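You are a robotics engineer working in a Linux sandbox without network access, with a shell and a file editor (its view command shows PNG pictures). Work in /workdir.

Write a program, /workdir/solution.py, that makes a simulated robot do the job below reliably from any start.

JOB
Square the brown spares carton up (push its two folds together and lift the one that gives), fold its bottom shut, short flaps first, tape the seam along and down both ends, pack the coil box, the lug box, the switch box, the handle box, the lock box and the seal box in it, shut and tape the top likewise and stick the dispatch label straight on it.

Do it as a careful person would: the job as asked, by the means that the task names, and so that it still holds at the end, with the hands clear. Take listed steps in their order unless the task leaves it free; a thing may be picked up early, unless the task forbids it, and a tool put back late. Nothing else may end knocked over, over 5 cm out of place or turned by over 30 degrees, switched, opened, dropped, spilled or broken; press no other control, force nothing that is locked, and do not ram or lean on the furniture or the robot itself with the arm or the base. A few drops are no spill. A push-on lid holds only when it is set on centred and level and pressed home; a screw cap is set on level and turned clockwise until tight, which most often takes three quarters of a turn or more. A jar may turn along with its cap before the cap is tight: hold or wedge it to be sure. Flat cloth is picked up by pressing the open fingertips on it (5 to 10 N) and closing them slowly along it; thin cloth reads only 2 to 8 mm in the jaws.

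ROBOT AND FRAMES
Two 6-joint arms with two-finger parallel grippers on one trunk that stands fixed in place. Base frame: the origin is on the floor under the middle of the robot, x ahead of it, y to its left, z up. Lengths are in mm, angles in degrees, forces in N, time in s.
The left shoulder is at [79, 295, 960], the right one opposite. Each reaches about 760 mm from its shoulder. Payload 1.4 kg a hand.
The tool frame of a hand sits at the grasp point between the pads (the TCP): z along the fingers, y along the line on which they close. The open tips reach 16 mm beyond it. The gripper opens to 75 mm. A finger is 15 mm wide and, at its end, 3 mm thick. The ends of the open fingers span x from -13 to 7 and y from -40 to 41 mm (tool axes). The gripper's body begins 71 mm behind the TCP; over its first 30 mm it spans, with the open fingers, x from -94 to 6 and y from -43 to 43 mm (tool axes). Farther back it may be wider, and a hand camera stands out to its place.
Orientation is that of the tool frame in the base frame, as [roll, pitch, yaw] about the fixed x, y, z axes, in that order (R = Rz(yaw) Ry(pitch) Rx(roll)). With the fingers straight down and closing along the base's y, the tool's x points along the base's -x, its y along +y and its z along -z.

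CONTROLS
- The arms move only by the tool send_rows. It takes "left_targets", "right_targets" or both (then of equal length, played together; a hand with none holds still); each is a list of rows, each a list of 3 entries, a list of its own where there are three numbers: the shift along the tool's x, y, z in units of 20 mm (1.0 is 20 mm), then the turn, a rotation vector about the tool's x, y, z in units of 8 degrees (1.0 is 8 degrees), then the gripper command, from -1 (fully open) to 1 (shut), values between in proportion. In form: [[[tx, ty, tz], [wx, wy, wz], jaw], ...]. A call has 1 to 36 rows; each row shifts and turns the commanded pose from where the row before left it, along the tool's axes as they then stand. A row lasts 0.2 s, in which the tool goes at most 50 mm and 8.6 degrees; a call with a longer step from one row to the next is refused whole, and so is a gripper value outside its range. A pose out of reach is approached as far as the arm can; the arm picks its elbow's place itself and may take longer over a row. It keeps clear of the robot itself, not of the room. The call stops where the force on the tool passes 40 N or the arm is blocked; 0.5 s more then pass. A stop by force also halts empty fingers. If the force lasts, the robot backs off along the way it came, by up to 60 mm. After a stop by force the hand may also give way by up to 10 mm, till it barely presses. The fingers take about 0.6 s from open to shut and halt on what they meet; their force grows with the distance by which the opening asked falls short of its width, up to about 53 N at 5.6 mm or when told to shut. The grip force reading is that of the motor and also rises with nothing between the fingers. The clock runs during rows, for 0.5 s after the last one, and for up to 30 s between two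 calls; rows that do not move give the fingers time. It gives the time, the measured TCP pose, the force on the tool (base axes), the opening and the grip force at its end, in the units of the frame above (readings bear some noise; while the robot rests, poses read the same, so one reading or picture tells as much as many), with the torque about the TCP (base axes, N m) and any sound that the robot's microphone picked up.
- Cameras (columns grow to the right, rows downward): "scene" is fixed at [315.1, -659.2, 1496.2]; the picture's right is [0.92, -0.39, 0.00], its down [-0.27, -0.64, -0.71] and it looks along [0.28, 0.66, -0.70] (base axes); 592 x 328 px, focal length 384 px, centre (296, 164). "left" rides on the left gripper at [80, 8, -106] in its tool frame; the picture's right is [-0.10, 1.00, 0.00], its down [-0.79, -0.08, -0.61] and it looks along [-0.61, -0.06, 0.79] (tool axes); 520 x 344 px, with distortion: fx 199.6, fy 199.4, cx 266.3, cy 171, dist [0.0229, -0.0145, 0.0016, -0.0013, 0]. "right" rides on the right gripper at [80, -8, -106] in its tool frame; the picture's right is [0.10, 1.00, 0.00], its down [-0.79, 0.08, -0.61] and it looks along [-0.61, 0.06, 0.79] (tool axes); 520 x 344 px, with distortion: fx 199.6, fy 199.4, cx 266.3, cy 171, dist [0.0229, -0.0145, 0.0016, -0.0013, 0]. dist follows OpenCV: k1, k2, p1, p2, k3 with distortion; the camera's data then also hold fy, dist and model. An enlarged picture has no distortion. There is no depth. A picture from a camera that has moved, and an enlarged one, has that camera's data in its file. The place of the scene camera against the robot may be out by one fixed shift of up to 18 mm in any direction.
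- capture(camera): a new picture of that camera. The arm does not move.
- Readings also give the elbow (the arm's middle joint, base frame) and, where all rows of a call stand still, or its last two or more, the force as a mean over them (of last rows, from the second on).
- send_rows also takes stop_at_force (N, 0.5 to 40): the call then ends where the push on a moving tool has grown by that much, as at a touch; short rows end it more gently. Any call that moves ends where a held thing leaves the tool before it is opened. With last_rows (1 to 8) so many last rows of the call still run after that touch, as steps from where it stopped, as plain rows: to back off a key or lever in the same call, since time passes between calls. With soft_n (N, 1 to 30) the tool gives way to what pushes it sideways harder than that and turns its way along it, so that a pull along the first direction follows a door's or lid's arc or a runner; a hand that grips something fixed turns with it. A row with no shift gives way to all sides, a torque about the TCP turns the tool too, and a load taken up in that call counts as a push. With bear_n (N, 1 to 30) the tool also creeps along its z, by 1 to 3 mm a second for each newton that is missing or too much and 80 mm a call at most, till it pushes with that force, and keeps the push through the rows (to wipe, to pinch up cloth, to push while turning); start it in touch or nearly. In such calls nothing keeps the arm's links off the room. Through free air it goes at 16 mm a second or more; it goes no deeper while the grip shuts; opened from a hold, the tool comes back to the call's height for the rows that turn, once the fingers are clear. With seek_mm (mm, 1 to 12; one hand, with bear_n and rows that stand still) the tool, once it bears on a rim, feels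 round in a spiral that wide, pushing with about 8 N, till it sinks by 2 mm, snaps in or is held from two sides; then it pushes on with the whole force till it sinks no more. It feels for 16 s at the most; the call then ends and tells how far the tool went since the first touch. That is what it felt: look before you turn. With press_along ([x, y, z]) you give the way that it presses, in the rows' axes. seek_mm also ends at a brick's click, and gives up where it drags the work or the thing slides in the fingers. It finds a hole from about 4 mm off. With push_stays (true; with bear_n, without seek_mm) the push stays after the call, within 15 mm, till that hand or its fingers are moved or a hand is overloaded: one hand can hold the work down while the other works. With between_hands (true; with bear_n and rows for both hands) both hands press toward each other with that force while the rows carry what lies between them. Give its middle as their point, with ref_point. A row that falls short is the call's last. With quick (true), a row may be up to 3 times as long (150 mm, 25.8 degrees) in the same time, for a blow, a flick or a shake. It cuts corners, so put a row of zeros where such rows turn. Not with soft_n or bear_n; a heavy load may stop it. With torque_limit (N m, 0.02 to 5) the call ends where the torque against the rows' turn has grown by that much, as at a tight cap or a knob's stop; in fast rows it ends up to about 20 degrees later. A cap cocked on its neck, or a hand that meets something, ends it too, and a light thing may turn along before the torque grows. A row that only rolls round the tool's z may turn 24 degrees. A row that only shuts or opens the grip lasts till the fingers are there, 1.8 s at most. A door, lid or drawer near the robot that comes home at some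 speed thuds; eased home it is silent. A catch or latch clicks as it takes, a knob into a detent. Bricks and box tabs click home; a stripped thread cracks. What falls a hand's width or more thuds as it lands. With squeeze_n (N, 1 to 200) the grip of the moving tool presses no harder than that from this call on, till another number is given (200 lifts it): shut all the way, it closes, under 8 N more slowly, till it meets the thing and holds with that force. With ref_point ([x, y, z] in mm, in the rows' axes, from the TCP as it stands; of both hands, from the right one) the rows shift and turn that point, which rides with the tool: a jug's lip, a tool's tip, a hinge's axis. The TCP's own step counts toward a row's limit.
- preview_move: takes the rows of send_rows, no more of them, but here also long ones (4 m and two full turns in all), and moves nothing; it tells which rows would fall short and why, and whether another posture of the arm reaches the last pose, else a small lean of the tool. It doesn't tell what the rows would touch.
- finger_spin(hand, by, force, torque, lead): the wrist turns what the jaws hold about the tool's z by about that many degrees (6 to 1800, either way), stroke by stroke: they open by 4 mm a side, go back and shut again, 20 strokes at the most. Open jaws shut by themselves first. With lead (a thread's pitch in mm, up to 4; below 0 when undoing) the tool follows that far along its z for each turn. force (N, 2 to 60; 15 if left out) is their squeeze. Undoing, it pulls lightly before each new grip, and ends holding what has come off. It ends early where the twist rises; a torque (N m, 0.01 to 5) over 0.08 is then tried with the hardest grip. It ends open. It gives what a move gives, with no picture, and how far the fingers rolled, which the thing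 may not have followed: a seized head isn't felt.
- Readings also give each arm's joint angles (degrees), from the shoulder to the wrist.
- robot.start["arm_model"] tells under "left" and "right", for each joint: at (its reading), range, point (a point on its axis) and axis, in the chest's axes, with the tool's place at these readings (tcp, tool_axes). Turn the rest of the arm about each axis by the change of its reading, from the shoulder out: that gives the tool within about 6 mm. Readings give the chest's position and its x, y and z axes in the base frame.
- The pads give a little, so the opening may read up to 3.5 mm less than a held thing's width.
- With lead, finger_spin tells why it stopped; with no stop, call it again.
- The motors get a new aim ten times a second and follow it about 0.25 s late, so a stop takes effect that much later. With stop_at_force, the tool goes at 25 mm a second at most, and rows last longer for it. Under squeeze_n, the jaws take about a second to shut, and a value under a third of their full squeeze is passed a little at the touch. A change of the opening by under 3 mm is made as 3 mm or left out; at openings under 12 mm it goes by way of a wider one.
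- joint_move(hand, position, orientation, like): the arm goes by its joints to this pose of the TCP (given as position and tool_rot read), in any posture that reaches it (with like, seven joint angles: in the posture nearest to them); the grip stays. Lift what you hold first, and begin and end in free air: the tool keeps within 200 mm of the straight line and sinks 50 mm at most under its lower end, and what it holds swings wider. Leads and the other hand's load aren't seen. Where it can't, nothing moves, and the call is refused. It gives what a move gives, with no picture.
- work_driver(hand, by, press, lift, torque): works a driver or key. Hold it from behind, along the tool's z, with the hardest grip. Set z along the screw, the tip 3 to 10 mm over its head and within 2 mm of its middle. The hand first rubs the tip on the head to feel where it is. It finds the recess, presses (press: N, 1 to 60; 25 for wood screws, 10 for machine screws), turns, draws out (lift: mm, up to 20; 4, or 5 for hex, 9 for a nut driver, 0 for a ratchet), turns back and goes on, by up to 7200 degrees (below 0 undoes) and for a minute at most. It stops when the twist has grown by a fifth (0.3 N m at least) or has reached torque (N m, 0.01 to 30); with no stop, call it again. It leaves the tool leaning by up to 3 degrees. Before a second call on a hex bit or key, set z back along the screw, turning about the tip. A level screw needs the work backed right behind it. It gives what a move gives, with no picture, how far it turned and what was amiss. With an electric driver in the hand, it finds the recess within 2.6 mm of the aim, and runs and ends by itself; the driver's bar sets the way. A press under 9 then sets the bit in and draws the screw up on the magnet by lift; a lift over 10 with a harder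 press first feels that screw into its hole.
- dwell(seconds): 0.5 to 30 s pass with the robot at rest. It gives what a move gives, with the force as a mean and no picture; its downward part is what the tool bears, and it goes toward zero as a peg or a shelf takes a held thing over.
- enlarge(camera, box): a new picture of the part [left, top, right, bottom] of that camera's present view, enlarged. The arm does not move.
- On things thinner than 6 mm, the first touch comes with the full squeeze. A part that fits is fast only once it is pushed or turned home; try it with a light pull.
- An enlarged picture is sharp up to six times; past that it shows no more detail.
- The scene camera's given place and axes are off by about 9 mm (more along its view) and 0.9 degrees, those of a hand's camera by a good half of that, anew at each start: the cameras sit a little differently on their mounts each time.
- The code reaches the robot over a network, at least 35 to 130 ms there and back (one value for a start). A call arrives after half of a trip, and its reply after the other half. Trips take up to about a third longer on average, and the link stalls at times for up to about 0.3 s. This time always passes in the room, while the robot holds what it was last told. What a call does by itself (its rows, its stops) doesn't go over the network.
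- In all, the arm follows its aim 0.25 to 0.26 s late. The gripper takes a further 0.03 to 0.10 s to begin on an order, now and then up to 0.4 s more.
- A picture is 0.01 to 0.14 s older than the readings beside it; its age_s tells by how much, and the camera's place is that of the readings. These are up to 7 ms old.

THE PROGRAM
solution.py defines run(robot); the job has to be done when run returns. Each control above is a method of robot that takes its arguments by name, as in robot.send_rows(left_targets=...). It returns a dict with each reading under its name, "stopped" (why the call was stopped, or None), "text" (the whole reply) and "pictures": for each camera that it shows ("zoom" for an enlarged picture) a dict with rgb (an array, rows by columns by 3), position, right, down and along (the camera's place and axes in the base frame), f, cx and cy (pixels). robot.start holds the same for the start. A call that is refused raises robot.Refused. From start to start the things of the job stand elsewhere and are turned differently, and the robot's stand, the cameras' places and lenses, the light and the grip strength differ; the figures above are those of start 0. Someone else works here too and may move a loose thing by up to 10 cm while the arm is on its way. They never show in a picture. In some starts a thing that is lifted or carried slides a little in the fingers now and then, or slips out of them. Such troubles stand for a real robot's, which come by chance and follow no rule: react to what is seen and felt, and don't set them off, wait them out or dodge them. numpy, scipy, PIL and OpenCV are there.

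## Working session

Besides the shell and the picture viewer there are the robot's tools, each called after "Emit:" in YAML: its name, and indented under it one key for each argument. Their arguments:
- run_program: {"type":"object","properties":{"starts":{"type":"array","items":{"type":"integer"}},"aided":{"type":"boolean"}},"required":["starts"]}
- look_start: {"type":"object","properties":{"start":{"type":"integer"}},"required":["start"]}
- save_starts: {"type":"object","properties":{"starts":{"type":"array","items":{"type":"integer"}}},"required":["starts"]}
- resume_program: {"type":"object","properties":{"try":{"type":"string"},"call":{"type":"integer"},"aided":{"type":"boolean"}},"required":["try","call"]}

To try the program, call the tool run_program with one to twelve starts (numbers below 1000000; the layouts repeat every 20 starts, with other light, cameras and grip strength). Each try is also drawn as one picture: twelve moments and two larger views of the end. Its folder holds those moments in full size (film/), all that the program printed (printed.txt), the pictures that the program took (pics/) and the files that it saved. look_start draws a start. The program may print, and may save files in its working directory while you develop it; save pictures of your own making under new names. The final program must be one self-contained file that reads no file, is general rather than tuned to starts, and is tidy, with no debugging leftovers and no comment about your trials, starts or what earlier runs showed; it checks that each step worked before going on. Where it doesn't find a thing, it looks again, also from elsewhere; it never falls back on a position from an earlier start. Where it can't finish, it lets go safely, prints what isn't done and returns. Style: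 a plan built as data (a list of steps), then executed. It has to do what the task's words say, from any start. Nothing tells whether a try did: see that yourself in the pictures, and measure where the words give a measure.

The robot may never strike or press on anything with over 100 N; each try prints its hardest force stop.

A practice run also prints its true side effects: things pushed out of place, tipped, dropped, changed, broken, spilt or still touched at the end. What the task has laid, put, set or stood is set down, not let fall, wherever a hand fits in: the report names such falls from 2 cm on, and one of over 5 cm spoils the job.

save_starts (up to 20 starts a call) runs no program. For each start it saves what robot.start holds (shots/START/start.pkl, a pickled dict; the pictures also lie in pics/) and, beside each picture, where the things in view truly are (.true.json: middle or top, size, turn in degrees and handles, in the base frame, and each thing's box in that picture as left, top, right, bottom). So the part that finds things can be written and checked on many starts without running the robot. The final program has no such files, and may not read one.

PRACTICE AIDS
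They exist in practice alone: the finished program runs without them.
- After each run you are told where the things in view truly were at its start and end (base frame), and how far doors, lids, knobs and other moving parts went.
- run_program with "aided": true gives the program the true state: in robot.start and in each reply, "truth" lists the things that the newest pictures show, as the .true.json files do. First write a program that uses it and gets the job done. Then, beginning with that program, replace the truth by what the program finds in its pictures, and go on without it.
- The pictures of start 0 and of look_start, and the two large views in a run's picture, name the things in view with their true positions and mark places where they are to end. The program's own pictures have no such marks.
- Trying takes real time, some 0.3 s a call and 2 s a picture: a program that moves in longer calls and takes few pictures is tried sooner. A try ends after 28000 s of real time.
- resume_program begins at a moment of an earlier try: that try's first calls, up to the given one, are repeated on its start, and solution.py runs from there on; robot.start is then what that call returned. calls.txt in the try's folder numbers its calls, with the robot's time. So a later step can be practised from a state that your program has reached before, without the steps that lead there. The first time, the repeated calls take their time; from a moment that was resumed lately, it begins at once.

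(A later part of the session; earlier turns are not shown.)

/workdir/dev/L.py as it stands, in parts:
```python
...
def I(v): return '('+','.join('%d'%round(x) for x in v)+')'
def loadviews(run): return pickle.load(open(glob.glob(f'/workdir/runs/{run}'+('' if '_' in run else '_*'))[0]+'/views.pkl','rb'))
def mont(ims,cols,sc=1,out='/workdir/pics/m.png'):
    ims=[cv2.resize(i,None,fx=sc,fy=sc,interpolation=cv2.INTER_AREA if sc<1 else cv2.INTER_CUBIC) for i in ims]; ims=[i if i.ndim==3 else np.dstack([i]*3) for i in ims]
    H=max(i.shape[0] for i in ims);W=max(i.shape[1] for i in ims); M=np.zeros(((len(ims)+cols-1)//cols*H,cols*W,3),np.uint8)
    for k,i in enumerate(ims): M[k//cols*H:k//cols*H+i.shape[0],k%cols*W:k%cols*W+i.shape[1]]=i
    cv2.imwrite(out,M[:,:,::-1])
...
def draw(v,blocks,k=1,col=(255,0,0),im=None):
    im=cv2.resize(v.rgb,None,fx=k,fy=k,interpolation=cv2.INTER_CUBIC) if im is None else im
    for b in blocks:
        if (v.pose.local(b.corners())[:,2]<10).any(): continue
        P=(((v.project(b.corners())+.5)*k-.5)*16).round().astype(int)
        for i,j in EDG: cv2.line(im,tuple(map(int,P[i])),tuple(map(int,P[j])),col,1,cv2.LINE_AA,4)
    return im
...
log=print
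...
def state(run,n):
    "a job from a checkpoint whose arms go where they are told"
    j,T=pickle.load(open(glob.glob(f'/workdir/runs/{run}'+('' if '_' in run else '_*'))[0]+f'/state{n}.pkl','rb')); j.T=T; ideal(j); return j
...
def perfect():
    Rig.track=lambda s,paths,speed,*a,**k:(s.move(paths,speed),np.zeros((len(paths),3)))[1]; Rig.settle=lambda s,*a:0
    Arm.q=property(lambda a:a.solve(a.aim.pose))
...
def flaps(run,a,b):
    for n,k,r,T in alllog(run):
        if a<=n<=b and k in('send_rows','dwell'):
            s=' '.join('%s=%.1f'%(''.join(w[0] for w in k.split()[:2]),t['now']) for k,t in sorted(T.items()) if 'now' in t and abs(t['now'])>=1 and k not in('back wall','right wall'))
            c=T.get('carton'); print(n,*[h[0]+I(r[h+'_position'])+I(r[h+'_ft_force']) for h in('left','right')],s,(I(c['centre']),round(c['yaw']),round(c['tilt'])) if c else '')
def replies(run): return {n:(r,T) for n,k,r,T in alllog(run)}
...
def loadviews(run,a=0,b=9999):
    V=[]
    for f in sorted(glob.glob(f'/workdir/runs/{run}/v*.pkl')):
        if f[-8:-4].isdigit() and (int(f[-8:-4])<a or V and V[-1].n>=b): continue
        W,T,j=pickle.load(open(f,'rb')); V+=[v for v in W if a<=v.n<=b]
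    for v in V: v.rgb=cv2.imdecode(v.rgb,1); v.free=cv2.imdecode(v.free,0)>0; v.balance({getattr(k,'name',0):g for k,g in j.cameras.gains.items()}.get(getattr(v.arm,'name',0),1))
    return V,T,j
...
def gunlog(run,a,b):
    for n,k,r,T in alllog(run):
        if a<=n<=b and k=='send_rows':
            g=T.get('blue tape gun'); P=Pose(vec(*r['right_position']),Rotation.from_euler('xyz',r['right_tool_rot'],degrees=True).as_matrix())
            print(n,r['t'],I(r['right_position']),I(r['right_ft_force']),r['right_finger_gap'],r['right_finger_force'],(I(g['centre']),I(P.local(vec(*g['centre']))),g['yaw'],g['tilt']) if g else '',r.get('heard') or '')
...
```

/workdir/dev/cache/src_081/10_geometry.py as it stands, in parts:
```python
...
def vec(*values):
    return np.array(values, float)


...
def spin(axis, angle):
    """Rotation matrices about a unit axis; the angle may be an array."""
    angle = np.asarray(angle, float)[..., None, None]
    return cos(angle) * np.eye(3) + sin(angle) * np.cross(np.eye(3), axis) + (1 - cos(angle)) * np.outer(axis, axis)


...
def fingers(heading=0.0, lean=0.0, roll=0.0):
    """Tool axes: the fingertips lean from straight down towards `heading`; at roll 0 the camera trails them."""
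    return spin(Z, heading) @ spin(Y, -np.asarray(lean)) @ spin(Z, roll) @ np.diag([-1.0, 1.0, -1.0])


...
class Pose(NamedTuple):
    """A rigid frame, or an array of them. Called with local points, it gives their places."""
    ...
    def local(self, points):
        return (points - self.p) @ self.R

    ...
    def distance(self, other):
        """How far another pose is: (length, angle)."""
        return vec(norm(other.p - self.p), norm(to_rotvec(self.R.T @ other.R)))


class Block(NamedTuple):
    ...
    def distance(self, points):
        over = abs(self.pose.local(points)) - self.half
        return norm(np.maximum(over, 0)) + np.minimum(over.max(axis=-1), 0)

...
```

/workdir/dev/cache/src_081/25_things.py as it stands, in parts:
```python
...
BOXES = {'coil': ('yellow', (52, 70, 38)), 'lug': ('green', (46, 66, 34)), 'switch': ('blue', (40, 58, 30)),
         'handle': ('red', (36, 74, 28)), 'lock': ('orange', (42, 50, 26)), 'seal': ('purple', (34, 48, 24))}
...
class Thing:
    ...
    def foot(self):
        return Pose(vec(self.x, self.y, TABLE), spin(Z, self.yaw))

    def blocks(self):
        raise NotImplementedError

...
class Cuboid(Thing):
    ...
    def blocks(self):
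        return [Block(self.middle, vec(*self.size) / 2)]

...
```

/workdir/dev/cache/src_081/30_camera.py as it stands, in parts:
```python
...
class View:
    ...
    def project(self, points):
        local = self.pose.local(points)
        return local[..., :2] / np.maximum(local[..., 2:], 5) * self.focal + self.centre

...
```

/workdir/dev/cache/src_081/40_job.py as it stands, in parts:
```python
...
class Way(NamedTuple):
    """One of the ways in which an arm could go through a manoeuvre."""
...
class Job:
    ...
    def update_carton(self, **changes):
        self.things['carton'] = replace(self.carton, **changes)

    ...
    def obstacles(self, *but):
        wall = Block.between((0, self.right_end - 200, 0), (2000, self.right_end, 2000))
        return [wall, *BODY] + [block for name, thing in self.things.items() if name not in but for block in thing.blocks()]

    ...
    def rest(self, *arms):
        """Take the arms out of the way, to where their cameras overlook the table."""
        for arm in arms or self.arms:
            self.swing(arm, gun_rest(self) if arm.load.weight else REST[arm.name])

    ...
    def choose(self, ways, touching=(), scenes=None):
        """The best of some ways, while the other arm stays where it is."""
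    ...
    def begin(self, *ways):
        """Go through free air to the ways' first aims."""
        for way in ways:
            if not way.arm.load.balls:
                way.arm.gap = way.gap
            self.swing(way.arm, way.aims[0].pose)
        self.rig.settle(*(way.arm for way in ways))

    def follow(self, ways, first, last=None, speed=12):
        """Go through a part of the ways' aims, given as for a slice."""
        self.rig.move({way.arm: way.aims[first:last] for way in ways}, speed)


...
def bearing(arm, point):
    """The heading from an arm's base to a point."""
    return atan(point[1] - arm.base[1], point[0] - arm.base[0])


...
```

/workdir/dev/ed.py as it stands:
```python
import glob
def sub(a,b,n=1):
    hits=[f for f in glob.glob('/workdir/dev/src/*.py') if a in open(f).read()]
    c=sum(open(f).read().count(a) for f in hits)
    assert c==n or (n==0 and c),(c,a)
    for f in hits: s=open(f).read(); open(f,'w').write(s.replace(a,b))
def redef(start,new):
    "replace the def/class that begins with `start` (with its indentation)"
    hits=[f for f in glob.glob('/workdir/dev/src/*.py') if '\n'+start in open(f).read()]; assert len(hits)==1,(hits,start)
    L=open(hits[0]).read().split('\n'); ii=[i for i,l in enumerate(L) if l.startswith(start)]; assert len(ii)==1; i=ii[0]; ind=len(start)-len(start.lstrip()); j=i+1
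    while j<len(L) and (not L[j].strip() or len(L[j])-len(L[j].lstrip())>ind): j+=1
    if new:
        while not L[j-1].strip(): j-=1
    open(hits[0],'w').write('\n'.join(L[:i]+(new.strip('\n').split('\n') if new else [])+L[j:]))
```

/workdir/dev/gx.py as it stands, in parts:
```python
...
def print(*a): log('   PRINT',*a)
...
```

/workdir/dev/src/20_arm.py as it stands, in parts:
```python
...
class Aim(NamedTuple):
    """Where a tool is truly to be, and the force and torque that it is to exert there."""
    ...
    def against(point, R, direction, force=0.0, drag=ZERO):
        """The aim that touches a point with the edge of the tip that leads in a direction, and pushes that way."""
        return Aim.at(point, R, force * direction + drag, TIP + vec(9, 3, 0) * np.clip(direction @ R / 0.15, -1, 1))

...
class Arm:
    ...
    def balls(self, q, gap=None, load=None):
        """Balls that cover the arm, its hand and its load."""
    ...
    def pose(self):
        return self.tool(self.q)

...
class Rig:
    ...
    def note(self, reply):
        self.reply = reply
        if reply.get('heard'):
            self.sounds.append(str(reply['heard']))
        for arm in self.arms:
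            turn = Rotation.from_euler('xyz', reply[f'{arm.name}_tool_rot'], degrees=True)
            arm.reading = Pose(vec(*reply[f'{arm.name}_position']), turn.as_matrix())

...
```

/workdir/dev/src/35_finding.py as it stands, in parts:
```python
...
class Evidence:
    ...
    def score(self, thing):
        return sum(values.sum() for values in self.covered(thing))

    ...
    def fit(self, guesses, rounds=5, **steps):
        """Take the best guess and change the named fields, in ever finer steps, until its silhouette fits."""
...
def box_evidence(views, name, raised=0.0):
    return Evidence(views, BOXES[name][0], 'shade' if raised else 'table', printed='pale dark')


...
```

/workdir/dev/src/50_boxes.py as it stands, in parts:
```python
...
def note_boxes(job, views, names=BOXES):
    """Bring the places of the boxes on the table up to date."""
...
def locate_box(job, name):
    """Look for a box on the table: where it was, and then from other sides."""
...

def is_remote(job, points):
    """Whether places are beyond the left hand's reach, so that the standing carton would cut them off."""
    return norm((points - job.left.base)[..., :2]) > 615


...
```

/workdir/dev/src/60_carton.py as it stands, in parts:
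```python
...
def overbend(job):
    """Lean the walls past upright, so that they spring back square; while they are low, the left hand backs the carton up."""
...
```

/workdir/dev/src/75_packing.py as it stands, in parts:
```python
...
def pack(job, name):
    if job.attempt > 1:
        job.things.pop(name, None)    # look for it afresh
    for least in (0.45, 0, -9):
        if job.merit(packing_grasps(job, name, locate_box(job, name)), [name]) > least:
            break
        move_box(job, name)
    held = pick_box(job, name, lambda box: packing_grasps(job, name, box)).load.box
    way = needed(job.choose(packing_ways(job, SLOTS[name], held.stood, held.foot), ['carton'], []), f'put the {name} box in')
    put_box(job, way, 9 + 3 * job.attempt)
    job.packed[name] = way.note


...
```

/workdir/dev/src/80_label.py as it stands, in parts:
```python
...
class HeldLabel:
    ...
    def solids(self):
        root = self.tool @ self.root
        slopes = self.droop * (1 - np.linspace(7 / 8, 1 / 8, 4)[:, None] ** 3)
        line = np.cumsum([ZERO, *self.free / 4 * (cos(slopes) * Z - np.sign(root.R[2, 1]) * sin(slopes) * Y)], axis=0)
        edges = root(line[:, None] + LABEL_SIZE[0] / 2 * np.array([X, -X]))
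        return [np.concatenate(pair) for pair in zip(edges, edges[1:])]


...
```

View /workdir/runs/081_start62/film.png

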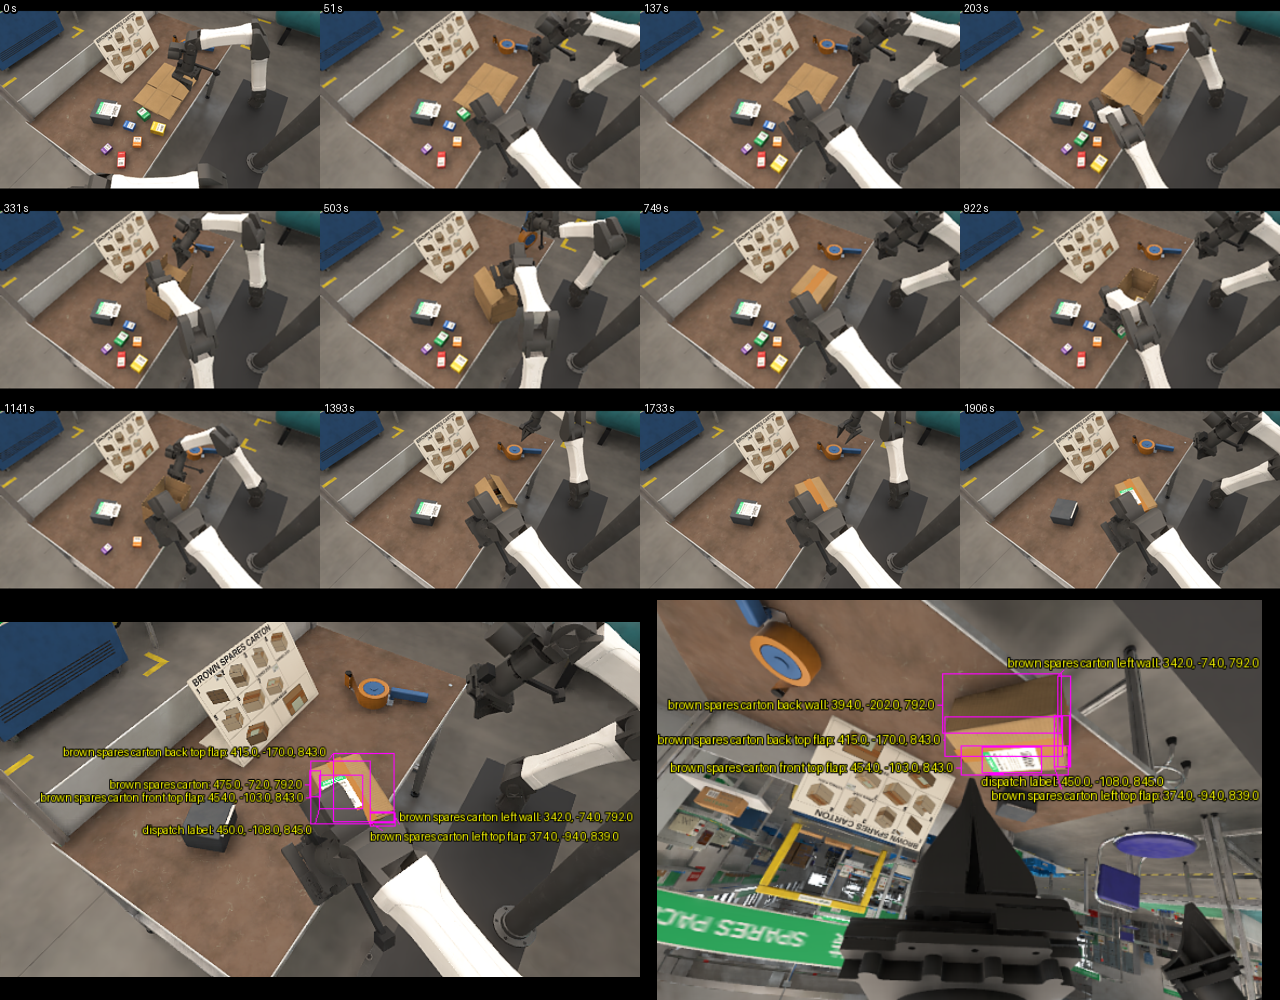

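```bash
cd /workdir/dev; cat > y_.py <<'E'
from ed import *
sub('''def is_remote(job, points):''','''def flattening_ways(job, name):
    """Ways for a fingertip to lean a box that is on a narrow side over onto a broad one."""
    box = job.things[name]
    thickness, _, height = box.size
    for arm, turn, lean in itertools.product(job.arms, (0, 180), (0, 20, 35, 50)):
        edge = box.foot @ Pose(R=spin(Z, turn)) @ Pose(thickness / 2 * X)
        flat = Cuboid(*edge(height / 2 * X)[:2], box.yaw, box.size[::-1])
        room = min(flat.room(job.obstacles(name)), flat.x - job.edge - 35, job.left_end - flat.y - 35, 30)
        course = ((-thickness - 15, height + 40), (-thickness - 15, height - 11), (-thickness, height - 11),
                  (-thickness / 2, height - 4), (height / 3, height - 6), (height / 3, height + 40))
        if room > 5:
            R = fingers(bearing(arm, box.foot.p), lean)
            yield Way(arm, [Aim.against(edge((x, 0, z)), R, edge.R[:, 0]) for x, z in course], cost=lean / 100 - room / 50)


def lay_box_flat(job, name):
    """A box that has tumbled onto a narrow side would be in the way of the flaps."""
    for _ in range(3):
        way = locate_box(job, name).size != BOXES[name][1] and job.choose(flattening_ways(job, name), [name])
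        if not way:
            return
        job.begin(way)
        job.follow([way], 1, speed=6)
        job.rest(way.arm)


def is_remote(job, points):''')
sub('''        job.things.pop(name, None)    # look for it afresh
''','''        job.things.pop(name, None)    # look for it afresh
    lay_box_flat(job, name)
''')
E
python y_.py; cat > x_.py <<'E'
exec(open('L.py').read())
perfect()
j=state('081_start50',711); w=j.choose(flattening_ways(j,'lock'),['lock']); print(w.arm.name,w.cost,[I(a.pose.p) for a in w.aims])
j=state('081_start49',138); overbend(j); j=state('081_start49',138); j.update_carton(x=368,y=-191,yaw=-88,corner=62); overbend(j); print('ok')
E
python x_.py; cat feas.py; grep -E "CHECKPOINT|^==" /workdir/runs/081_start56/log.txt | tail -8 | cut -c1-80; grep -E "^(14[6-9]|15[01]) " /workdir/runs/081_start49/calls.txt | head -3
```

```text
   way l  cost-0.25 margin(32,28,32,35,41,45) q3 carton=29 table=59 own(94,50,45,42,31,77) sep=381
left -0.25 ['(342,139,828)', '(342,139,777)', '(357,136,777)', '(369,133,784)', '(396,128,782)', '(396,128,828)']
   way r  cost0.00 margin(39,40,40,29,20,14,13,14,21,19) q4 label=89 table=126 own(48,23,23,23,23,23,23,23,23,54) sep=248
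   way l  cost0.00 margin(51,51,52,52) q5 label=39 table=33 own(83,58,46,46) sep=339
   way r  cost0.00 margin(32,34,34,26,19,13,12,13,20,18) q4 label=88 table=126 own(48,23,23,23,23,23,23,23,23,54) sep=237
   way l  cost0.00 margin(51,51,52,52) q5 coil=35 table=33 own(78,58,44,44) sep=344
ok
exec(open('/workdir/dev/lay.py').read())
import traceback
L.WHY=0; E={}; perfect()
def rec(f):
    def g(j,ways,touching=(),scenes=None):
        r=f(j,ways,touching,scenes)
        if r is not None:
            ws=[r] if isinstance(r,Way) else r; e=min(j.rate(w,touching,scenes) for w in ws)
            if len(ws)==2: e=min(e,apart(*[w.arm.balls(w.joints(),w.gap) for w in ws]))
            E[j.k]=min(E.get(j.k,1),e)
        return r
    return g
Job.choose=rec(Job.choose); Job.choose_pair=rec(Job.choose_pair)
MOVES=[]
_mb=L.move_box
def mb(j,n): MOVES.append(n[:2]); _mb(j,n)
L.move_box=mb
def whole(j,a=1,b=len(PLAN),skip=()):
    E.clear(); MOVES.clear(); t=time.time(); L.find_feeder=lambda *a:(j.things['feeder'],j.things['label']); j.look=lambda *a,**k:[]; msg=''
    try:
        for k in range(a,b):
            if k in skip: continue
            if PLAN[k].act is lay_label:
                j.k=k; j.begin(needed(j.choose(laying_ways(j), ['carton'], []), 'bring label')); lay_label(j)
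            else: dry(j,k,k+1)
            if k==2: dry(j,2,3)
            if k==1 and boxes_in_the_way(j): dry(j,1,2); msg+='again '+str(boxes_in_the_way(j))
    except Trouble as e: msg+='FAIL %d %s %s'%(j.k,e,[f.name for f in traceback.extract_tb(e.__traceback__)][2:])
    return ' '.join('%d:%.2f'%(k,e) for k,e in E.items() if e<.3)+' '+','.join(MOVES)+' '+msg+' %ds'%(time.time()-t)
if __name__=='__main__':
    for s in (map(int,sys.argv[1:]) if sys.argv[1:] else range(20)):
        j=mkjob(s); print(s,*[n[:2]+I((c.x,c.y)) for n,c in j.stations.items() if c!=STATIONS[n][0]],whole(j),flush=True)
CHECKPOINT 1029  MB 256 t 1677.3
== 30 tape the right half of the top  #1029
== 30 tape the right half of the top AGAIN 1 #1050
CHECKPOINT 1077  MB 256 t 1759.4
== 31 tape the left half of the top  #1077
== 31 tape the left half of the top AGAIN 1 #1110
== 31 tape the left half of the top AGAIN 2 #1132
== 31 tape the left half of the top AGAIN 3 #1154
146 278.0 s send_rows
147 281.3 s send_rows
148 283.9 s send_rows
```

```bash
cd /workdir/dev; python b.py go 081_start50:711:27 081_start49:138:7 081_start56:1077
```

```text
EXC AttributeError("'Rig' object has no attribute 'losses'")
e "/workdir/solution.py", line 2693, in run
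    try: experiment(job)
         ~~~~~~~~~~^^^^^
  File "/workdir/solution.py", line 2778, in experiment
    if not perform(job,s._replace(act=_logged(s.act,'act'),done=_logged(s.done,'done'),tries=min(TRIES,s.tries))): _print('FAILED',job.step,s.name); log('FAILED'); return
           ~~~~~~~^^^^^^^^^^^^^^^^^^^^^^^^^^^^^^^^^^^^^^^^^^^^^^^^^^^^^^^^^^^^^^^^^^^^^^^^^^^^^^^^^^^^^^^^^^^^^^^
  File "/workdir/solution.py", line 2629, in perform
    losses = job.rig.losses
             ^^^^^^^^^^^^^^
AttributeError: 'Rig' object has no attribute 'losses'
```

```bash
cd /workdir/dev; echo "Rig.losses=0" >> tail.py; python b.py go 081_start50:711:27 081_start49:138:7 081_start56:1077
```

```text
smoke ok send_rows
```

Emit:
resume_program:
  try: "081_start50"
  call: 711
  aided: true

```text
start 50: the program ran to its end; ended at 1511 s after 245 calls; force stops 0; side effects: none; picture: runs/082_start50/film.png
truly, at the start (base frame, mm): brown spares carton middle [419.0, -220.0, 742.0], turned -73.0 degrees; coil box middle [455.0, 224.0, 759.0], turned -151.0 degrees; brown spares carton inside top [376.0, -233.0, 818.0], turned -73.0 degrees; lug box middle [335.0, 205.0, 757.0], turned 51.0 degrees; switch box middle [329.0, -35.0, 755.0], turned 64.0 degrees; handle box middle [565.0, 228.0, 754.0], turned 178.0 degrees; lock box middle [326.0, 67.0, 753.0], turned -156.0 degrees; seal box middle [410.0, -6.0, 752.0], turned 52.0 degrees; dispatch label middle [556.0, 57.0, 815.0], turned -76.0 degrees; brown spares carton left bottom flap middle [327.0, -211.0, 748.0], turned to 0.0 degrees (shut 90.0, open 0.0); brown spares carton front bottom flap middle [334.0, -246.0, 742.0], turned to 0.0 degrees (shut 90.0, open 0.0); brown spares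 carton left wall middle [409.0, -187.0, 748.0], turned to 2.0 degrees (shut 90.0, open 0.0); brown spares carton left top flap middle [490.0, -162.0, 748.0], turned to 0.0 degrees (shut 90.0, open 0.0); brown spares carton back bottom flap middle [377.0, -389.0, 751.0], turned to 0.0 degrees (shut 90.0, open 0.0); brown spares carton front top flap middle [504.0, -195.0, 742.0], turned to 0.0 degrees (shut 90.0, open 0.0); brown spares carton back wall middle [462.0, -364.0, 751.0], turned to 178.0 degrees (shut 90.0, open 0.0)
truly, at the end (base frame, mm): brown spares carton middle [469.0, -63.0, 792.0], turned -89.0 degrees; coil box middle [359.0, -68.0, 764.0], turned 3.0 degrees; lug box middle [425.0, -71.0, 763.0], turned 2.0 degrees; switch box middle [359.0, 8.0, 762.0], turned 0.0 degrees; handle box middle [421.0, 6.0, 761.0], turned 0.0 degrees; lock box middle [437.0, 124.0, 753.0], turned 180.0 degrees; seal box middle [328.0, 297.0, 752.0], turned 19.0 degrees; dispatch label middle [556.0, 57.0, 815.0], turned -76.0 degrees; brown spares carton left top flap middle [391.0, 45.0, 877.0], turned to -0.1 degrees (shut 90.0, open 0.0); brown spares carton right top flap middle [394.0, -179.0, 877.0], turned to -0.0 degrees (shut 90.0, open 0.0); brown spares carton back top flap middle [316.0, -72.0, 881.0], turned to 0.4 degrees (shut 90.0, open 0.0); brown spares carton left wall middle [391.0, 44.0, 792.0], turned to 87.5 degrees (shut 90.0, open 0.0); brown spares carton right wall middle [394.0, -179.0, 792.0], turned to 87.5 degrees (shut 90.0, open 0.0); brown spares carton front top flap middle [470.0, -63.0, 881.0], turned to -0.9 degrees (shut 90.0, open 0.0); brown spares carton back wall middle [316.0, -72.0, 792.0], turned to 92.5 degrees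 (shut 90.0, open 0.0); brown spares carton left bottom flap middle [393.0, 6.0, 746.0], turned to 89.9 degrees (shut 90.0, open 0.0)
truly, parts that move: brown spares carton left bottom flap turns from 90 (shut) to 0 (open) degrees: 0 at the start, 0 to 157 on the way, 89.9 at the end; brown spares carton front bottom flap turns from 90 (shut) to 0 (open) degrees: 0 at the start, 0 to 90.5 on the way, 90.2 at the end; brown spares carton left wall turns from 90 (shut) to 0 (open) degrees: 2 at the start, 2 to 135 on the way, 87.5 at the end; brown spares carton left top flap turns from 90 (shut) to 0 (open) degrees: 0 at the start, -0.1 to 0 on the way, -0.1 at the end; brown spares carton back bottom flap turns from 90 (shut) to 0 (open) degrees: 0 at the start, 0 to 90.3 on the way, 90.2 at the end; brown spares carton front top flap turns from 90 (shut) to 0 (open) degrees: 0 at the start, -0.9 to 6.2 on the way, -0.9 at the end; brown spares carton back wall turns from 90 (shut) to 0 (open) degrees: 178 at the start, 45 to 178 on the way, 92.5 at the end; brown spares carton back top flap turns from 90 (shut) to 0 (open) degrees: 0 at the start, -1.2 to 4.6 on the way, 0.4 at the end
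FAILED 24 pack the lock box
```

Emit:
resume_program:
  try: "081_start56"
  call: 1077
  aided: true

```text
start 56: the program ran to its end; ended at 2000 s after 125 calls; force stops 1, the hardest at 40 N; side effects: none; picture: runs/083_start56/film.png
truly, at the start (base frame, mm): brown spares carton middle [464.0, -155.0, 742.0], turned -75.0 degrees; coil box middle [353.0, 147.0, 759.0], turned -43.0 degrees; brown spares carton inside top [421.0, -166.0, 818.0], turned -75.0 degrees; lug box middle [633.0, -68.0, 757.0], turned -168.0 degrees; switch box middle [626.0, 253.0, 755.0], turned -7.0 degrees; handle box middle [536.0, 66.0, 754.0], turned 10.0 degrees; lock box middle [410.0, 17.0, 753.0], turned 170.0 degrees; seal box middle [458.0, 133.0, 752.0], turned -40.0 degrees; dispatch label middle [657.0, 107.0, 815.0], turned -112.0 degrees; brown spares carton left bottom flap middle [373.0, -143.0, 748.0], turned to 0.0 degrees (shut 90.0, open 0.0); brown spares carton front bottom flap middle [378.0, -178.0, 742.0], turned to 0.0 degrees (shut 90.0, open 0.0); brown spares carton left wall middle [455.0, -121.0, 748.0], turned to 2.0 degrees (shut 90.0, open 0.0); brown spares carton back bottom flap middle [417.0, -323.0, 751.0], turned to 0.0 degrees (shut 90.0, open 0.0); brown spares carton left top flap middle [537.0, -99.0, 748.0], turned to 0.0 degrees (shut 90.0, open 0.0); brown spares carton back wall middle [503.0, -300.0, 751.0], turned to 178.0 degrees (shut 90.0, open 0.0); brown spares carton front top flap middle [550.0, -132.0, 742.0], turned to 0.0 degrees (shut 90.0, open 0.0)
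truly, at the end (base frame, mm): brown spares carton middle [472.0, -66.0, 792.0], turned -36.0 degrees; coil box middle [411.0, -159.0, 764.0], turned -126.0 degrees; lug box middle [454.0, -107.0, 762.0], turned 58.0 degrees; handle box middle [393.0, -69.0, 761.0], turned -127.0 degrees; lock box middle [470.0, -197.0, 760.0], turned -125.0 degrees; seal box middle [508.0, -150.0, 759.0], turned 55.0 degrees; dispatch label middle [657.0, 107.0, 815.0], turned -112.0 degrees; brown spares carton back top flap middle [404.0, -160.0, 843.0], turned to 90.3 degrees (shut 90.0, open 0.0); brown spares carton back wall middle [382.0, -191.0, 792.0], turned to 89.9 degrees (shut 90.0, open 0.0); brown spares carton left top flap middle [367.0, -86.0, 839.0], turned to 90.2 degrees (shut 90.0, open 0.0); brown spares carton right top flap middle [487.0, -171.0, 839.0], turned to 90.4 degrees (shut 90.0, open 0.0); brown spares carton front top flap middle [449.0, -97.0, 843.0], turned to 90.0 degrees (shut 90.0, open 0.0); brown spares carton left wall middle [336.0, -64.0, 792.0], turned to 90.1 degrees (shut 90.0, open 0.0); brown spares carton left bottom flap middle [367.0, -86.0, 745.0], turned to 89.7 degrees (shut 90.0, open 0.0); brown spares carton right wall middle [518.0, -194.0, 792.0], turned to 90.1 degrees (shut 90.0, open 0.0)
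truly, parts that move: brown spares carton left bottom flap turns from 90 (shut) to 0 (open) degrees: 0 at the start, 0 to 152.6 on the way, 89.7 at the end; brown spares carton front bottom flap turns from 90 (shut) to 0 (open) degrees: 0 at the start, 0 to 90.5 on the way, 90 at the end; brown spares carton left wall turns from 90 (shut) to 0 (open) degrees: 2 at the start, 2 to 135 on the way, 90.1 at the end; brown spares carton back bottom flap turns from 90 (shut) to 0 (open) degrees: 0 at the start, 0 to 90.5 on the way, 90 at the end; brown spares carton left top flap turns from 90 (shut) to 0 (open) degrees: 0 at the start, -0.1 to 143.5 on the way, 90.2 at the end; brown spares carton back wall turns from 90 (shut) to 0 (open) degrees: 178 at the start, 45 to 178 on the way, 89.9 at the end; brown spares carton front top flap turns from 90 (shut) to 0 (open) degrees: 0 at the start, 0 to 90.3 on the way, 90 at the end; brown spares carton back top flap turns from 90 (shut) to 0 (open) degrees: 0 at the start, -0.5 to 90.4 on the way, 90.3 at the end
FAILED 31 tape the left half of the top
```

Emit:
resume_program:
  try: "081_start49"
  call: 138
  aided: true

```text
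start 49: the program ran to its end; ended at 342 s after 37 calls; force stops 0; side effects: none; picture: runs/084_start49/film.png
truly, at the start (base frame, mm): brown spares carton middle [477.0, -241.0, 742.0], turned -77.0 degrees; coil box middle [449.0, 150.0, 759.0], turned 6.0 degrees; brown spares carton inside top [434.0, -250.0, 818.0], turned -77.0 degrees; lug box middle [576.0, 98.0, 757.0], turned 117.0 degrees; switch box middle [470.0, -58.0, 755.0], turned 173.0 degrees; handle box middle [336.0, 131.0, 754.0], turned -73.0 degrees; lock box middle [420.0, 55.0, 753.0], turned -129.0 degrees; seal box middle [327.0, -99.0, 752.0], turned 79.0 degrees; dispatch label middle [563.0, -22.0, 815.0], turned -85.0 degrees; brown spares carton front bottom flap middle [391.0, -260.0, 742.0], turned to 0.0 degrees (shut 90.0, open 0.0); brown spares carton left bottom flap middle [387.0, -225.0, 748.0], turned to 0.0 degrees (shut 90.0, open 0.0); brown spares carton back bottom flap middle [424.0, -406.0, 751.0], turned to 0.0 degrees (shut 90.0, open 0.0); brown spares carton left wall middle [470.0, -206.0, 748.0], turned to 2.0 degrees (shut 90.0, open 0.0); brown spares carton back wall middle [510.0, -387.0, 751.0], turned to 178.0 degrees (shut 90.0, open 0.0); brown spares carton left top flap middle [553.0, -188.0, 748.0], turned to 0.0 degrees (shut 90.0, open 0.0); brown spares carton front top flap middle [564.0, -221.0, 742.0], turned to 0.0 degrees (shut 90.0, open 0.0)
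truly, at the end (base frame, mm): brown spares carton middle [285.0, -156.0, 866.0], turned -93.0 degrees; coil box middle [449.0, 150.0, 759.0], turned 6.0 degrees; brown spares carton inside top [362.0, -159.0, 911.0], turned -93.0 degrees; lug box middle [576.0, 98.0, 757.0], turned 117.0 degrees; switch box middle [448.0, 247.0, 755.0], turned 159.0 degrees; handle box middle [336.0, 131.0, 754.0], turned -73.0 degrees; lock box middle [374.0, 250.0, 753.0], turned 180.0 degrees; seal box middle [297.0, 198.0, 752.0], turned -20.0 degrees; dispatch label middle [563.0, -22.0, 815.0], turned -85.0 degrees; brown spares carton right bottom flap middle [357.0, -270.0, 951.0], turned to -0.0 degrees (shut 90.0, open 0.0); brown spares carton front bottom flap middle [286.0, -156.0, 955.0], turned to 0.2 degrees (shut 90.0, open 0.0); brown spares carton right wall middle [357.0, -270.0, 866.0], turned to 90.5 degrees (shut 90.0, open 0.0); brown spares carton back bottom flap middle [439.0, -161.0, 955.0], turned to 0.4 degrees (shut 90.0, open 0.0); brown spares carton left bottom flap middle [367.0, -47.0, 951.0], turned to 0.0 degrees (shut 90.0, open 0.0); brown spares carton right top flap middle [357.0, -270.0, 782.0], turned to -0.0 degrees (shut 90.0, open 0.0); brown spares carton left wall middle [367.0, -47.0, 866.0], turned to 90.5 degrees (shut 90.0, open 0.0)
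truly, parts that move: brown spares carton front bottom flap turns from 90 (shut) to 0 (open) degrees: 0 at the start, 0 to 0.2 on the way, 0.2 at the end; brown spares carton left bottom flap turns from 90 (shut) to 0 (open) degrees: 0 at the start, 0 to 0 on the way, 0 at the end; brown spares carton back bottom flap turns from 90 (shut) to 0 (open) degrees: 0 at the start, 0 to 0.4 on the way, 0.4 at the end; brown spares carton left wall turns from 90 (shut) to 0 (open) degrees: 2 at the start, 2 to 135 on the way, 90.5 at the end; brown spares carton back wall turns from 90 (shut) to 0 (open) degrees: 178 at the start, 45 to 178 on the way, 89.5 at the end; brown spares carton left top flap turns from 90 (shut) to 0 (open) degrees: 0 at the start, 0 to 0 on the way, 0 at the end; brown spares carton front top flap turns from 90 (shut) to 0 (open) degrees: 0 at the start, 0 to 1.5 on the way, 1.5 at the end; brown spares carton back top flap turns from 90 (shut) to 0 (open) degrees: 0 at the start, 0 to 0 on the way, 0 at the end
```

```bash
cd /workdir/dev; grep -E "between|EXC" /workdir/runs/082_start50/log.txt | cut -c1-150; N=20 W=230 ./sm 083; cat > x_.py <<'E'
exec(open('L.py').read())
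import re
ns=[int(x) for x in re.findall(r"between the jaws'\) #(\d+)",open('/workdir/runs/082_start50/log.txt').read())]
ims=[]
for n in ns[:1]+ns[-1:]:
    V,T,j=loadviews('082_start50',n-1,n-1); v=V[0]
    ims+=[draw(v,j.things['lock'].blocks()),np.uint8(127+127*box_evidence([v],'lock').images[0][1])]
mont(ims,2,.8)
E
python x_.py
```

```text
   EXC act Trouble('the lock box does not stay in place') #746 ['pack', 'pick_box']
   EXC act Trouble('the lock box does not stay in place') #784 ['pack', 'pick_box']
   EXC act Trouble('the lock box does not stay in place') #822 ['pack', 'pick_box']
   EXC act Trouble('the lock box does not stay in place') #863 ['pack', 'pick_box']
   EXC act Trouble('the lock box does not stay in place') #903 ['pack', 'pick_box']
   EXC act Trouble('the lock box does not stay in place') #944 ['pack', 'pick_box']
# 083_start56
== 31 tape the left half of the top  #1077
   EXC act Trouble('the jaws missed the tape gun') #1095 ['tape', 'fetch_gun', 'shift_gun', 'pick_gun']
   seen (422,-136,-36) corner 89  (90,90,90,90) | true bt=90 ft=90 lb=89 lt=90 lw=90 rt=90 c(472,-66,792) -36 90
   NOT OK
== 31 tape the left half of the top AGAIN 1 #1108
   EXC act Trouble('the jaws missed the tape gun') #1125 ['tape', 'fetch_gun', 'shift_gun', 'pick_gun']
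   seen (423,-136,-36) corner 89  (90,90,90,90) | true bt=90 ft=90 lb=89 lt=90 lw=90 rt=90 c(472,-66,792) -36 90
   NOT OK
== 31 tape the left half of the top AGAIN 2 #1138
  !! 1155 1931.9 {'stopped': 'stopped in row 1 (right hand): the force on the tool passed its limit at 40 N (the readings are from after the stop); the commanded pose is now the measured one'}
   EXC act Trouble('stopped in row 1 (right hand): the force on the tool passed its limit at 40 N (the readings are from after the stop); the commanded pose is n #1157 ['tape', 'fetch_gun', 'shift_gun', 'pick_gun', 'grip', 'send']
   seen (423,-136,-36) corner 89  (90,90,90,90) | true bt=90 ft=90 lb=89 lt=90 lw=90 rt=90 c(472,-66,792) -36 90
   NOT OK
== 31 tape the left half of the top AGAIN 3 #1172
   EXC act Trouble('the jaws missed the tape gun') #1189 ['tape', 'fetch_gun', 'shift_gun', 'pick_gun']
   seen (422,-137,-37) corner 89  (90,90,90,90) | true bt=90 ft=90 lb=89 lt=90 lw=90 rt=90 c(472,-66,792) -36 90
   NOT OK
FAILEDTraceback (most recent call last):
  File "/workdir/dev/x_.py", line 8, in <module>
    mont(ims,2,.8)
    ~~~~^^^^^^^^^^
  File "<string>", line 8, in mont
ValueError: max() iterable argument is empty
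```

View /workdir/pics/m.png

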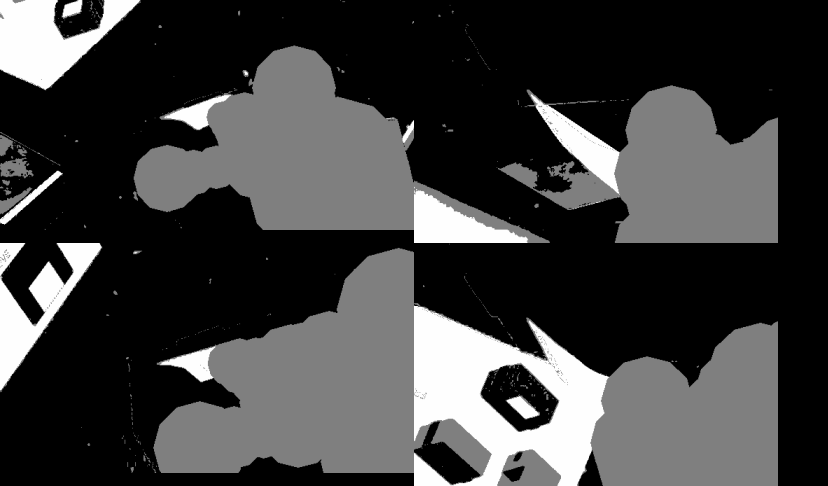

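```bash
cd /workdir/dev; cat > x_.py <<'E'
exec(open('L.py').read())
V,T,j=loadviews('082_start50',712,746); print([(v.n,getattr(v.arm,'name','s')[0]) for v in V]); print(T['lock box'],j.things['lock'],I(j.G(vec(*T['lock box']['centre']))))
groups=[]
for v in V:
    if groups and v.n==groups[-1][-1].n+1: groups[-1].append(v)
    else: groups.append([v])
b0=j.things['lock']
for g in groups:
    j.things['lock']=b0; note_boxes(j,g,['lock']); print(g[0].n,j.things.get('lock'))
ims=[draw(v,b0.blocks()) for v in groups[-2][:3]]+[np.uint8(127+127*i[1]) for i in box_evidence(groups[-2][:3],'lock').images]
mont(ims,3,.7)
E
python x_.py | sed 's/np.float64//g'
```

```text
[(712, 's'), (713, 'l'), (714, 'r'), (719, 's'), (720, 'l'), (721, 'r'), (722, 's'), (723, 'l'), (724, 'r'), (727, 's'), (728, 'l'), (729, 'r'), (732, 's'), (733, 'l'), (734, 'r'), (737, 's'), (738, 'l'), (739, 'r'), (744, 's'), (745, 'l'), (746, 'r')]
{'name': 'lock box', 'centre': [437.0, 124.0, 753.0], 'size': [42.0, 50.0, 26.0], 'yaw': 180.0, 'tilt': 0, 'foot_top_z': [740.0, 766.0]} Cuboid(x=(421.0), y=(126.0), yaw=(1.0), size=(42, 50, 26), raised=0.0) (421,126,753)
712 Cuboid(x=(383.0), y=(126.5), yaw=(1.0), size=(26, 50, 42), raised=0.0)
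719 Cuboid(x=(419.0), y=(127.0), yaw=(0.0), size=(42, 50, 26), raised=0.0)
727 Cuboid(x=(420.0), y=(138.0), yaw=(-89.0), size=(26, 42, 50), raised=0.0)
732 Cuboid(x=(420.5), y=(125.5), yaw=0, size=(42, 50, 26), raised=0.0)
737 Cuboid(x=(418.0), y=(139.0), yaw=(-101.0), size=(26, 42, 50), raised=0.0)
744 Cuboid(x=(421.5), y=(126.0), yaw=0, size=(42, 50, 26), raised=0.0)
```

View /workdir/pics/m.png

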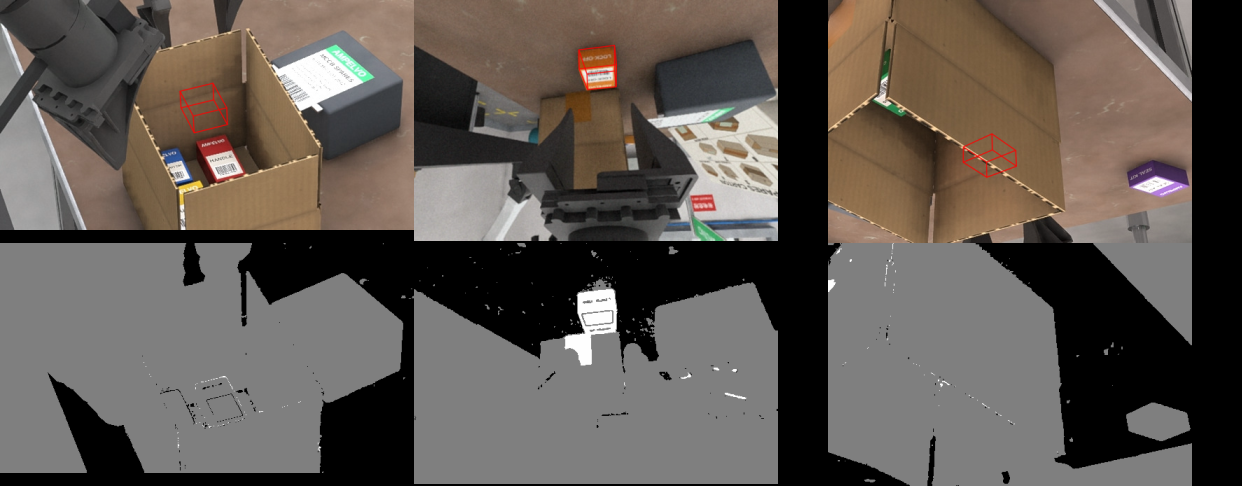

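```bash
cd /workdir/dev; cat > x_.py <<'E'
exec(open('L.py').read())
def groups(V):
    G=[]
    for v in V:
        if G and v.n==G[-1][-1].n+1: G[-1].append(v)
        else: G.append([v])
    return G
for run,a,b in (('082_start50',712,746),('081_start50',52,100),('081_start50',712,735)):
    V,T,j=loadviews(run,a,b); R=replies(run)
    for g in groups(V):
        t=[R[v.n][1]['lock box'] for v in g if 'lock box' in R[v.n][1]]
        if not t: continue
        x,y,_=j.G(vec(*t[0]['centre'])); e=box_evidence(g[:3],'lock'); size=BOXES['lock'][1]
        S=[e.score(e.fit([e.fit([Cuboid(x,y,yaw,tuple(size[k] for k in o))],rounds=2,x=6,y=6,yaw=14) for yaw in range(-90,90,45)],rounds=3,x=2,y=2,yaw=4)) for o in ((0,1,2),(2,1,0),(2,0,1))]
        print(run,g[0].n,t[0]['tilt'],I(100*vec(*S)/max(1,S[0])))
V,T,j=loadviews('083_start56',1078,1108); R=replies('083_start56'); print([(v.n,getattr(v.arm,'name','s')[0]) for v in V]); print(j.things['gun'])
gunlog('083_start56',1089,1097)
g=j.things['gun']; W=[v for v in V if v.n<=1093][-6:]
ims=[]
for v in W:
    im=v.rgb.copy()
    for s in g.solids(): cv2.polylines(im,[cv2.convexHull(np.int32(v.project(s)))],True,(255,0,0),1)
    ims.append(im)
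mont(ims,3,.8)
E
python x_.py | sed 's/np.float64//g'; sed -n '/^def gun_evidence/,/^def find_feeder/p;/^GUN_ATT/,+2p' src/35_finding.py | head -50
```

```text
082_start50 712 90 (100,119,101)
082_start50 719 0 (100,89,89)
082_start50 727 0 (100,97,106)
082_start50 732 0 (100,88,69)
082_start50 737 0 (100,96,107)
082_start50 744 0 (100,89,72)
081_start50 55 90 (100,146,129)
081_start50 59 90 (100,118,98)
081_start50 77 90 (100,156,147)
081_start50 97 90 (100,134,127)
081_start50 712 90 (100,118,101)
081_start50 717 90 (100,163,174)
081_start50 722 90 (100,143,149)
081_start50 727 90 (100,166,171)
081_start50 732 90 (100,158,165)
[(1079, 'r'), (1081, 'r'), (1083, 'r'), (1085, 'r'), (1086, 's'), (1090, 'r'), (1098, 's'), (1099, 'l'), (1100, 'r'), (1101, 's'), (1102, 'l'), (1103, 'r'), (1105, 'r'), (1107, 'r')]
Gun(x=(690.0), y=(-586.25), yaw=(-70.25), roll=180, rise=0)
1089 1832.5 (670,-491,860) (0,0,0) 61.5 0.0 ('(684,-534,767)', '(7,-52,89)', -60.0, 176) 
1091 1834.4 (670,-492,829) (-9,4,14) 61.5 0.4 ('(686,-534,767)', '(-8,-37,66)', -60.0, 174) 
1092 1835.2 (669,-492,828) (-12,4,18) 61.5 0.1 ('(686,-534,767)', '(-8,-37,66)', -60.0, 174) 
1093 1836.0 (669,-492,827) (-11,4,18) 61.5 0.1 ('(686,-534,767)', '(-8,-37,65)', -60.0, 174) 
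1094 1836.8 (669,-492,827) (-12,4,18) 61.5 0.2 ('(686,-534,767)', '(-8,-37,65)', -60.0, 174) 
1095 1838.4 (677,-494,814) (-5,1,8) 0.0 40.0 ('(694,-534,767)', '(-12,-31,54)', -65.0, 174) 
1096 1841.1 (651,-484,843) (1,0,0) 0.0 39.8 ('(693,-534,767)', '(-14,-32,94)', -67.0, 176) 
1097 1845.1 (231,-289,1101) (0,0,0) 0.0 39.6  
def gun_evidence(views, carton=None):
    """The handle and the roll's core are blue; the tape that is on a carton already does not count."""
    for view in views if carton else ():
        strip = Block(carton.middle, vec(LENGTH / 2, TAPE_WIDTH / 2, LONG_HINGE) + 8)
        mask, window = silhouette(view, [strip.corners()])
        view.free[window] &= (mask == 0) | (view.mask('blue')[window] > 0)
    evidence = Evidence(views, 'blue', 'table', parts=slice(2))
    evidence.add(views, 'tape', 'table', parts=slice(1, None))
    return evidence


def find_gun(views, carton=None):
    """Once there is a carton to tape, the gun may have fallen and come to rest in any attitude."""
    evidence = gun_evidence(views, carton)
    ring, core = colour_map(views, 'tape', 53), colour_map(views, 'blue', 53)
    spots = [peak(smoothed(core, 16) * smoothed(ring, 36) * smoothed(ring + core, 30) ** 2)[:2],
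             peak(smoothed(ring, 25) ** 2 * smoothed(core, 80))[:2]]
    attitudes = [(0, 0)] + [(180, 0), (90, 0), (90, 40), (-90, 0), (-90, 35), (-90, 68)] * bool(carton)
    fits = [evidence.fit([Gun(*spot, yaw + turn, *attitude) for turn in range(0, 90, 6)], rounds=2, x=10, y=10, yaw=5)
            for spot, attitude, yaw in itertools.product(spots, attitudes, range(-180, 180, 90))]
    gun = max(fits, key=lambda fit: evidence.score(fit) * (1 - 0.03 * bool(fit.roll) - 0.01 * bool(fit.rise)))
    gun = evidence.fit([gun], x=4, y=4, yaw=2, **dict.fromkeys(['roll', 'rise'] * bool(gun.rise), 6))
    if evidence.support(gun) < (0.68 if gun.roll else 0.8):    # its side plate may hide the roll
        raise Trouble('the tape gun is not in view')
    return gun


def find_feeder(views, edge):
```

View /workdir/pics/m.png

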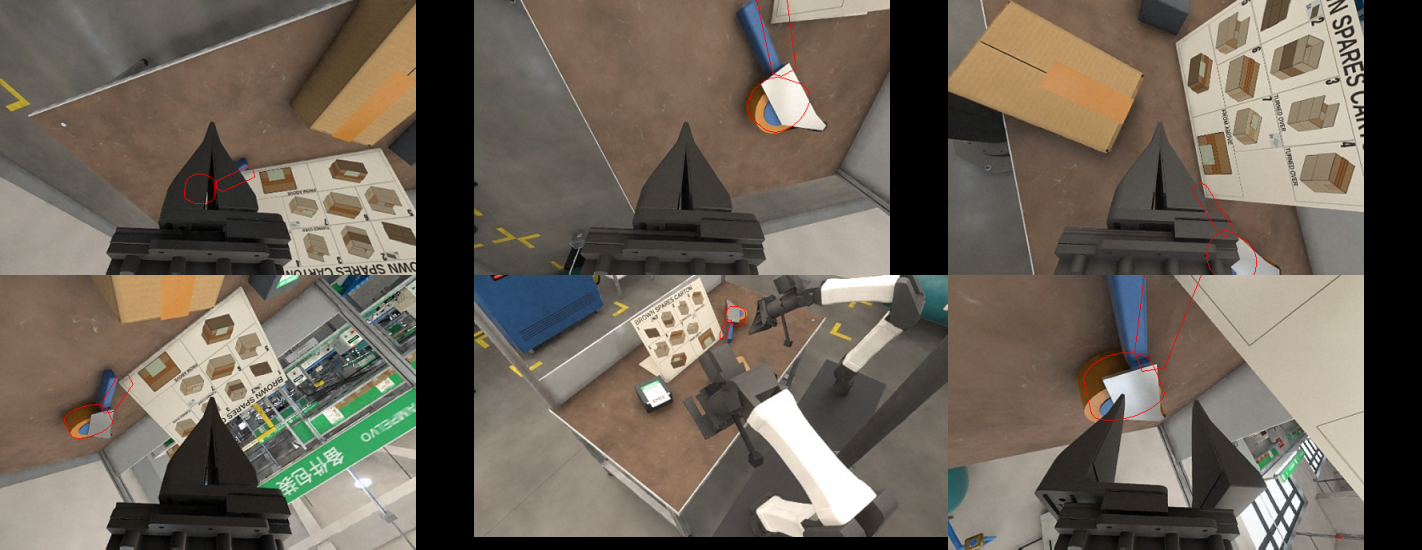

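```bash
cd /workdir/dev; sed -n '/^def find_card/,/^def gun_ev/p' src/35_finding.py | head -24; cat > x_.py <<'E'
exec(open('L.py').read())
V,T,j=loadviews('083_start56',1078,1108); R=replies('083_start56'); c=j.things['card']; print(c)
for n in (1089,1091,1095):
    j.rig.note(R[n][0]); B=j.right.balls(j.right.q,62); d=c.blocks()[0].distance(B[:,:3])-B[:,3]; k=d.argmin(); print(n,I(j.right.q),R[n][0]['right_tool_rot'],round(d[k]),k,len(B),I(B[k]),I(c.blocks()[0].pose.local(B[k,:3])))
gunlog('081_start56',1066,1072)
ims=[draw(v,c.blocks()) for v in V if v.n in(1081,1083,1085,1090)]
mont(ims,2,1)
E
python x_.py | sed 's/np.float64//g'; sed -n '/== 30/,/== 31/p' /workdir/runs/081_start56/log.txt | grep -E '!!|EXC' | cut -c1-200
```

```text
def find_card(views, edge):
    pale = colour_map(views, 'pale', 10) * (MAP_X > edge + 300)
    foot = pale * np.roll(colour_map(views, 'table carton', 10), 6, axis=0)
    x, y, _ = peak(cv2.blur(np.float32(foot), (int(420 / CELL), 3)))
    return Evidence(views, 'pale', 'table').fit([Card(x - 15, y)], rounds=3, x=8, y=8)


def gun_evidence(views, carton=None):
Card(x=(687.0), y=(-228.0), yaw=0.0)
1089 (-20,60,52,30,-5,46) [147.7, 29.3, 102.8] 70 1 50 (692,-483,849,5) (-63,-255,-73)
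1091 (-20,61,57,22,-4,44) [147.1, 30.0, 104.4] 57 1 50 (691,-483,818,5) (-45,-255,-98)
1095 (-21,63,60,15,-3,44) [143.6, 31.1, 103.4] 50 1 50 (699,-485,804,5) (-31,-257,-106)
1066 1751.4 (469,-552,909) (3,0,0) 0.0 36.2 ('(450,-570,789)', '(20,26,119)', 80.0, 90) 
1069 1754.0 (473,-557,922) (0,-1,0) 0.0 36.1 ('(450,-570,789)', '(11,36,130)', 80.0, 90) 
1070 1757.3 (228,-292,1102) (1,0,0) 0.0 36.3  
  !! 1048 1717.7 {'stopped': 'stopped in row 17 (right hand): the held thing left the tool; the commanded pose is now the measured one', 'heard': 'snap, thud'}
   EXC done Trouble('stopped in row 17 (right hand): the held thing left the tool; the commanded pose is now the measured one') #1050 ['taped', 'see_carton', 'rest', 'swing', 'swing', 'send']
  !! 1066 1751.4 {'stopped': 'stopped in row 6 (right hand): the held thing left the tool; the commanded pose is now the measured one'}
   EXC act Trouble('stopped in row 6 (right hand): the held thing left the tool; the commanded pose is now the measured one') #1068 ['tape', 'fetch_gun', 'shift_gun', 'pick_gun', 'move', 'send']
```

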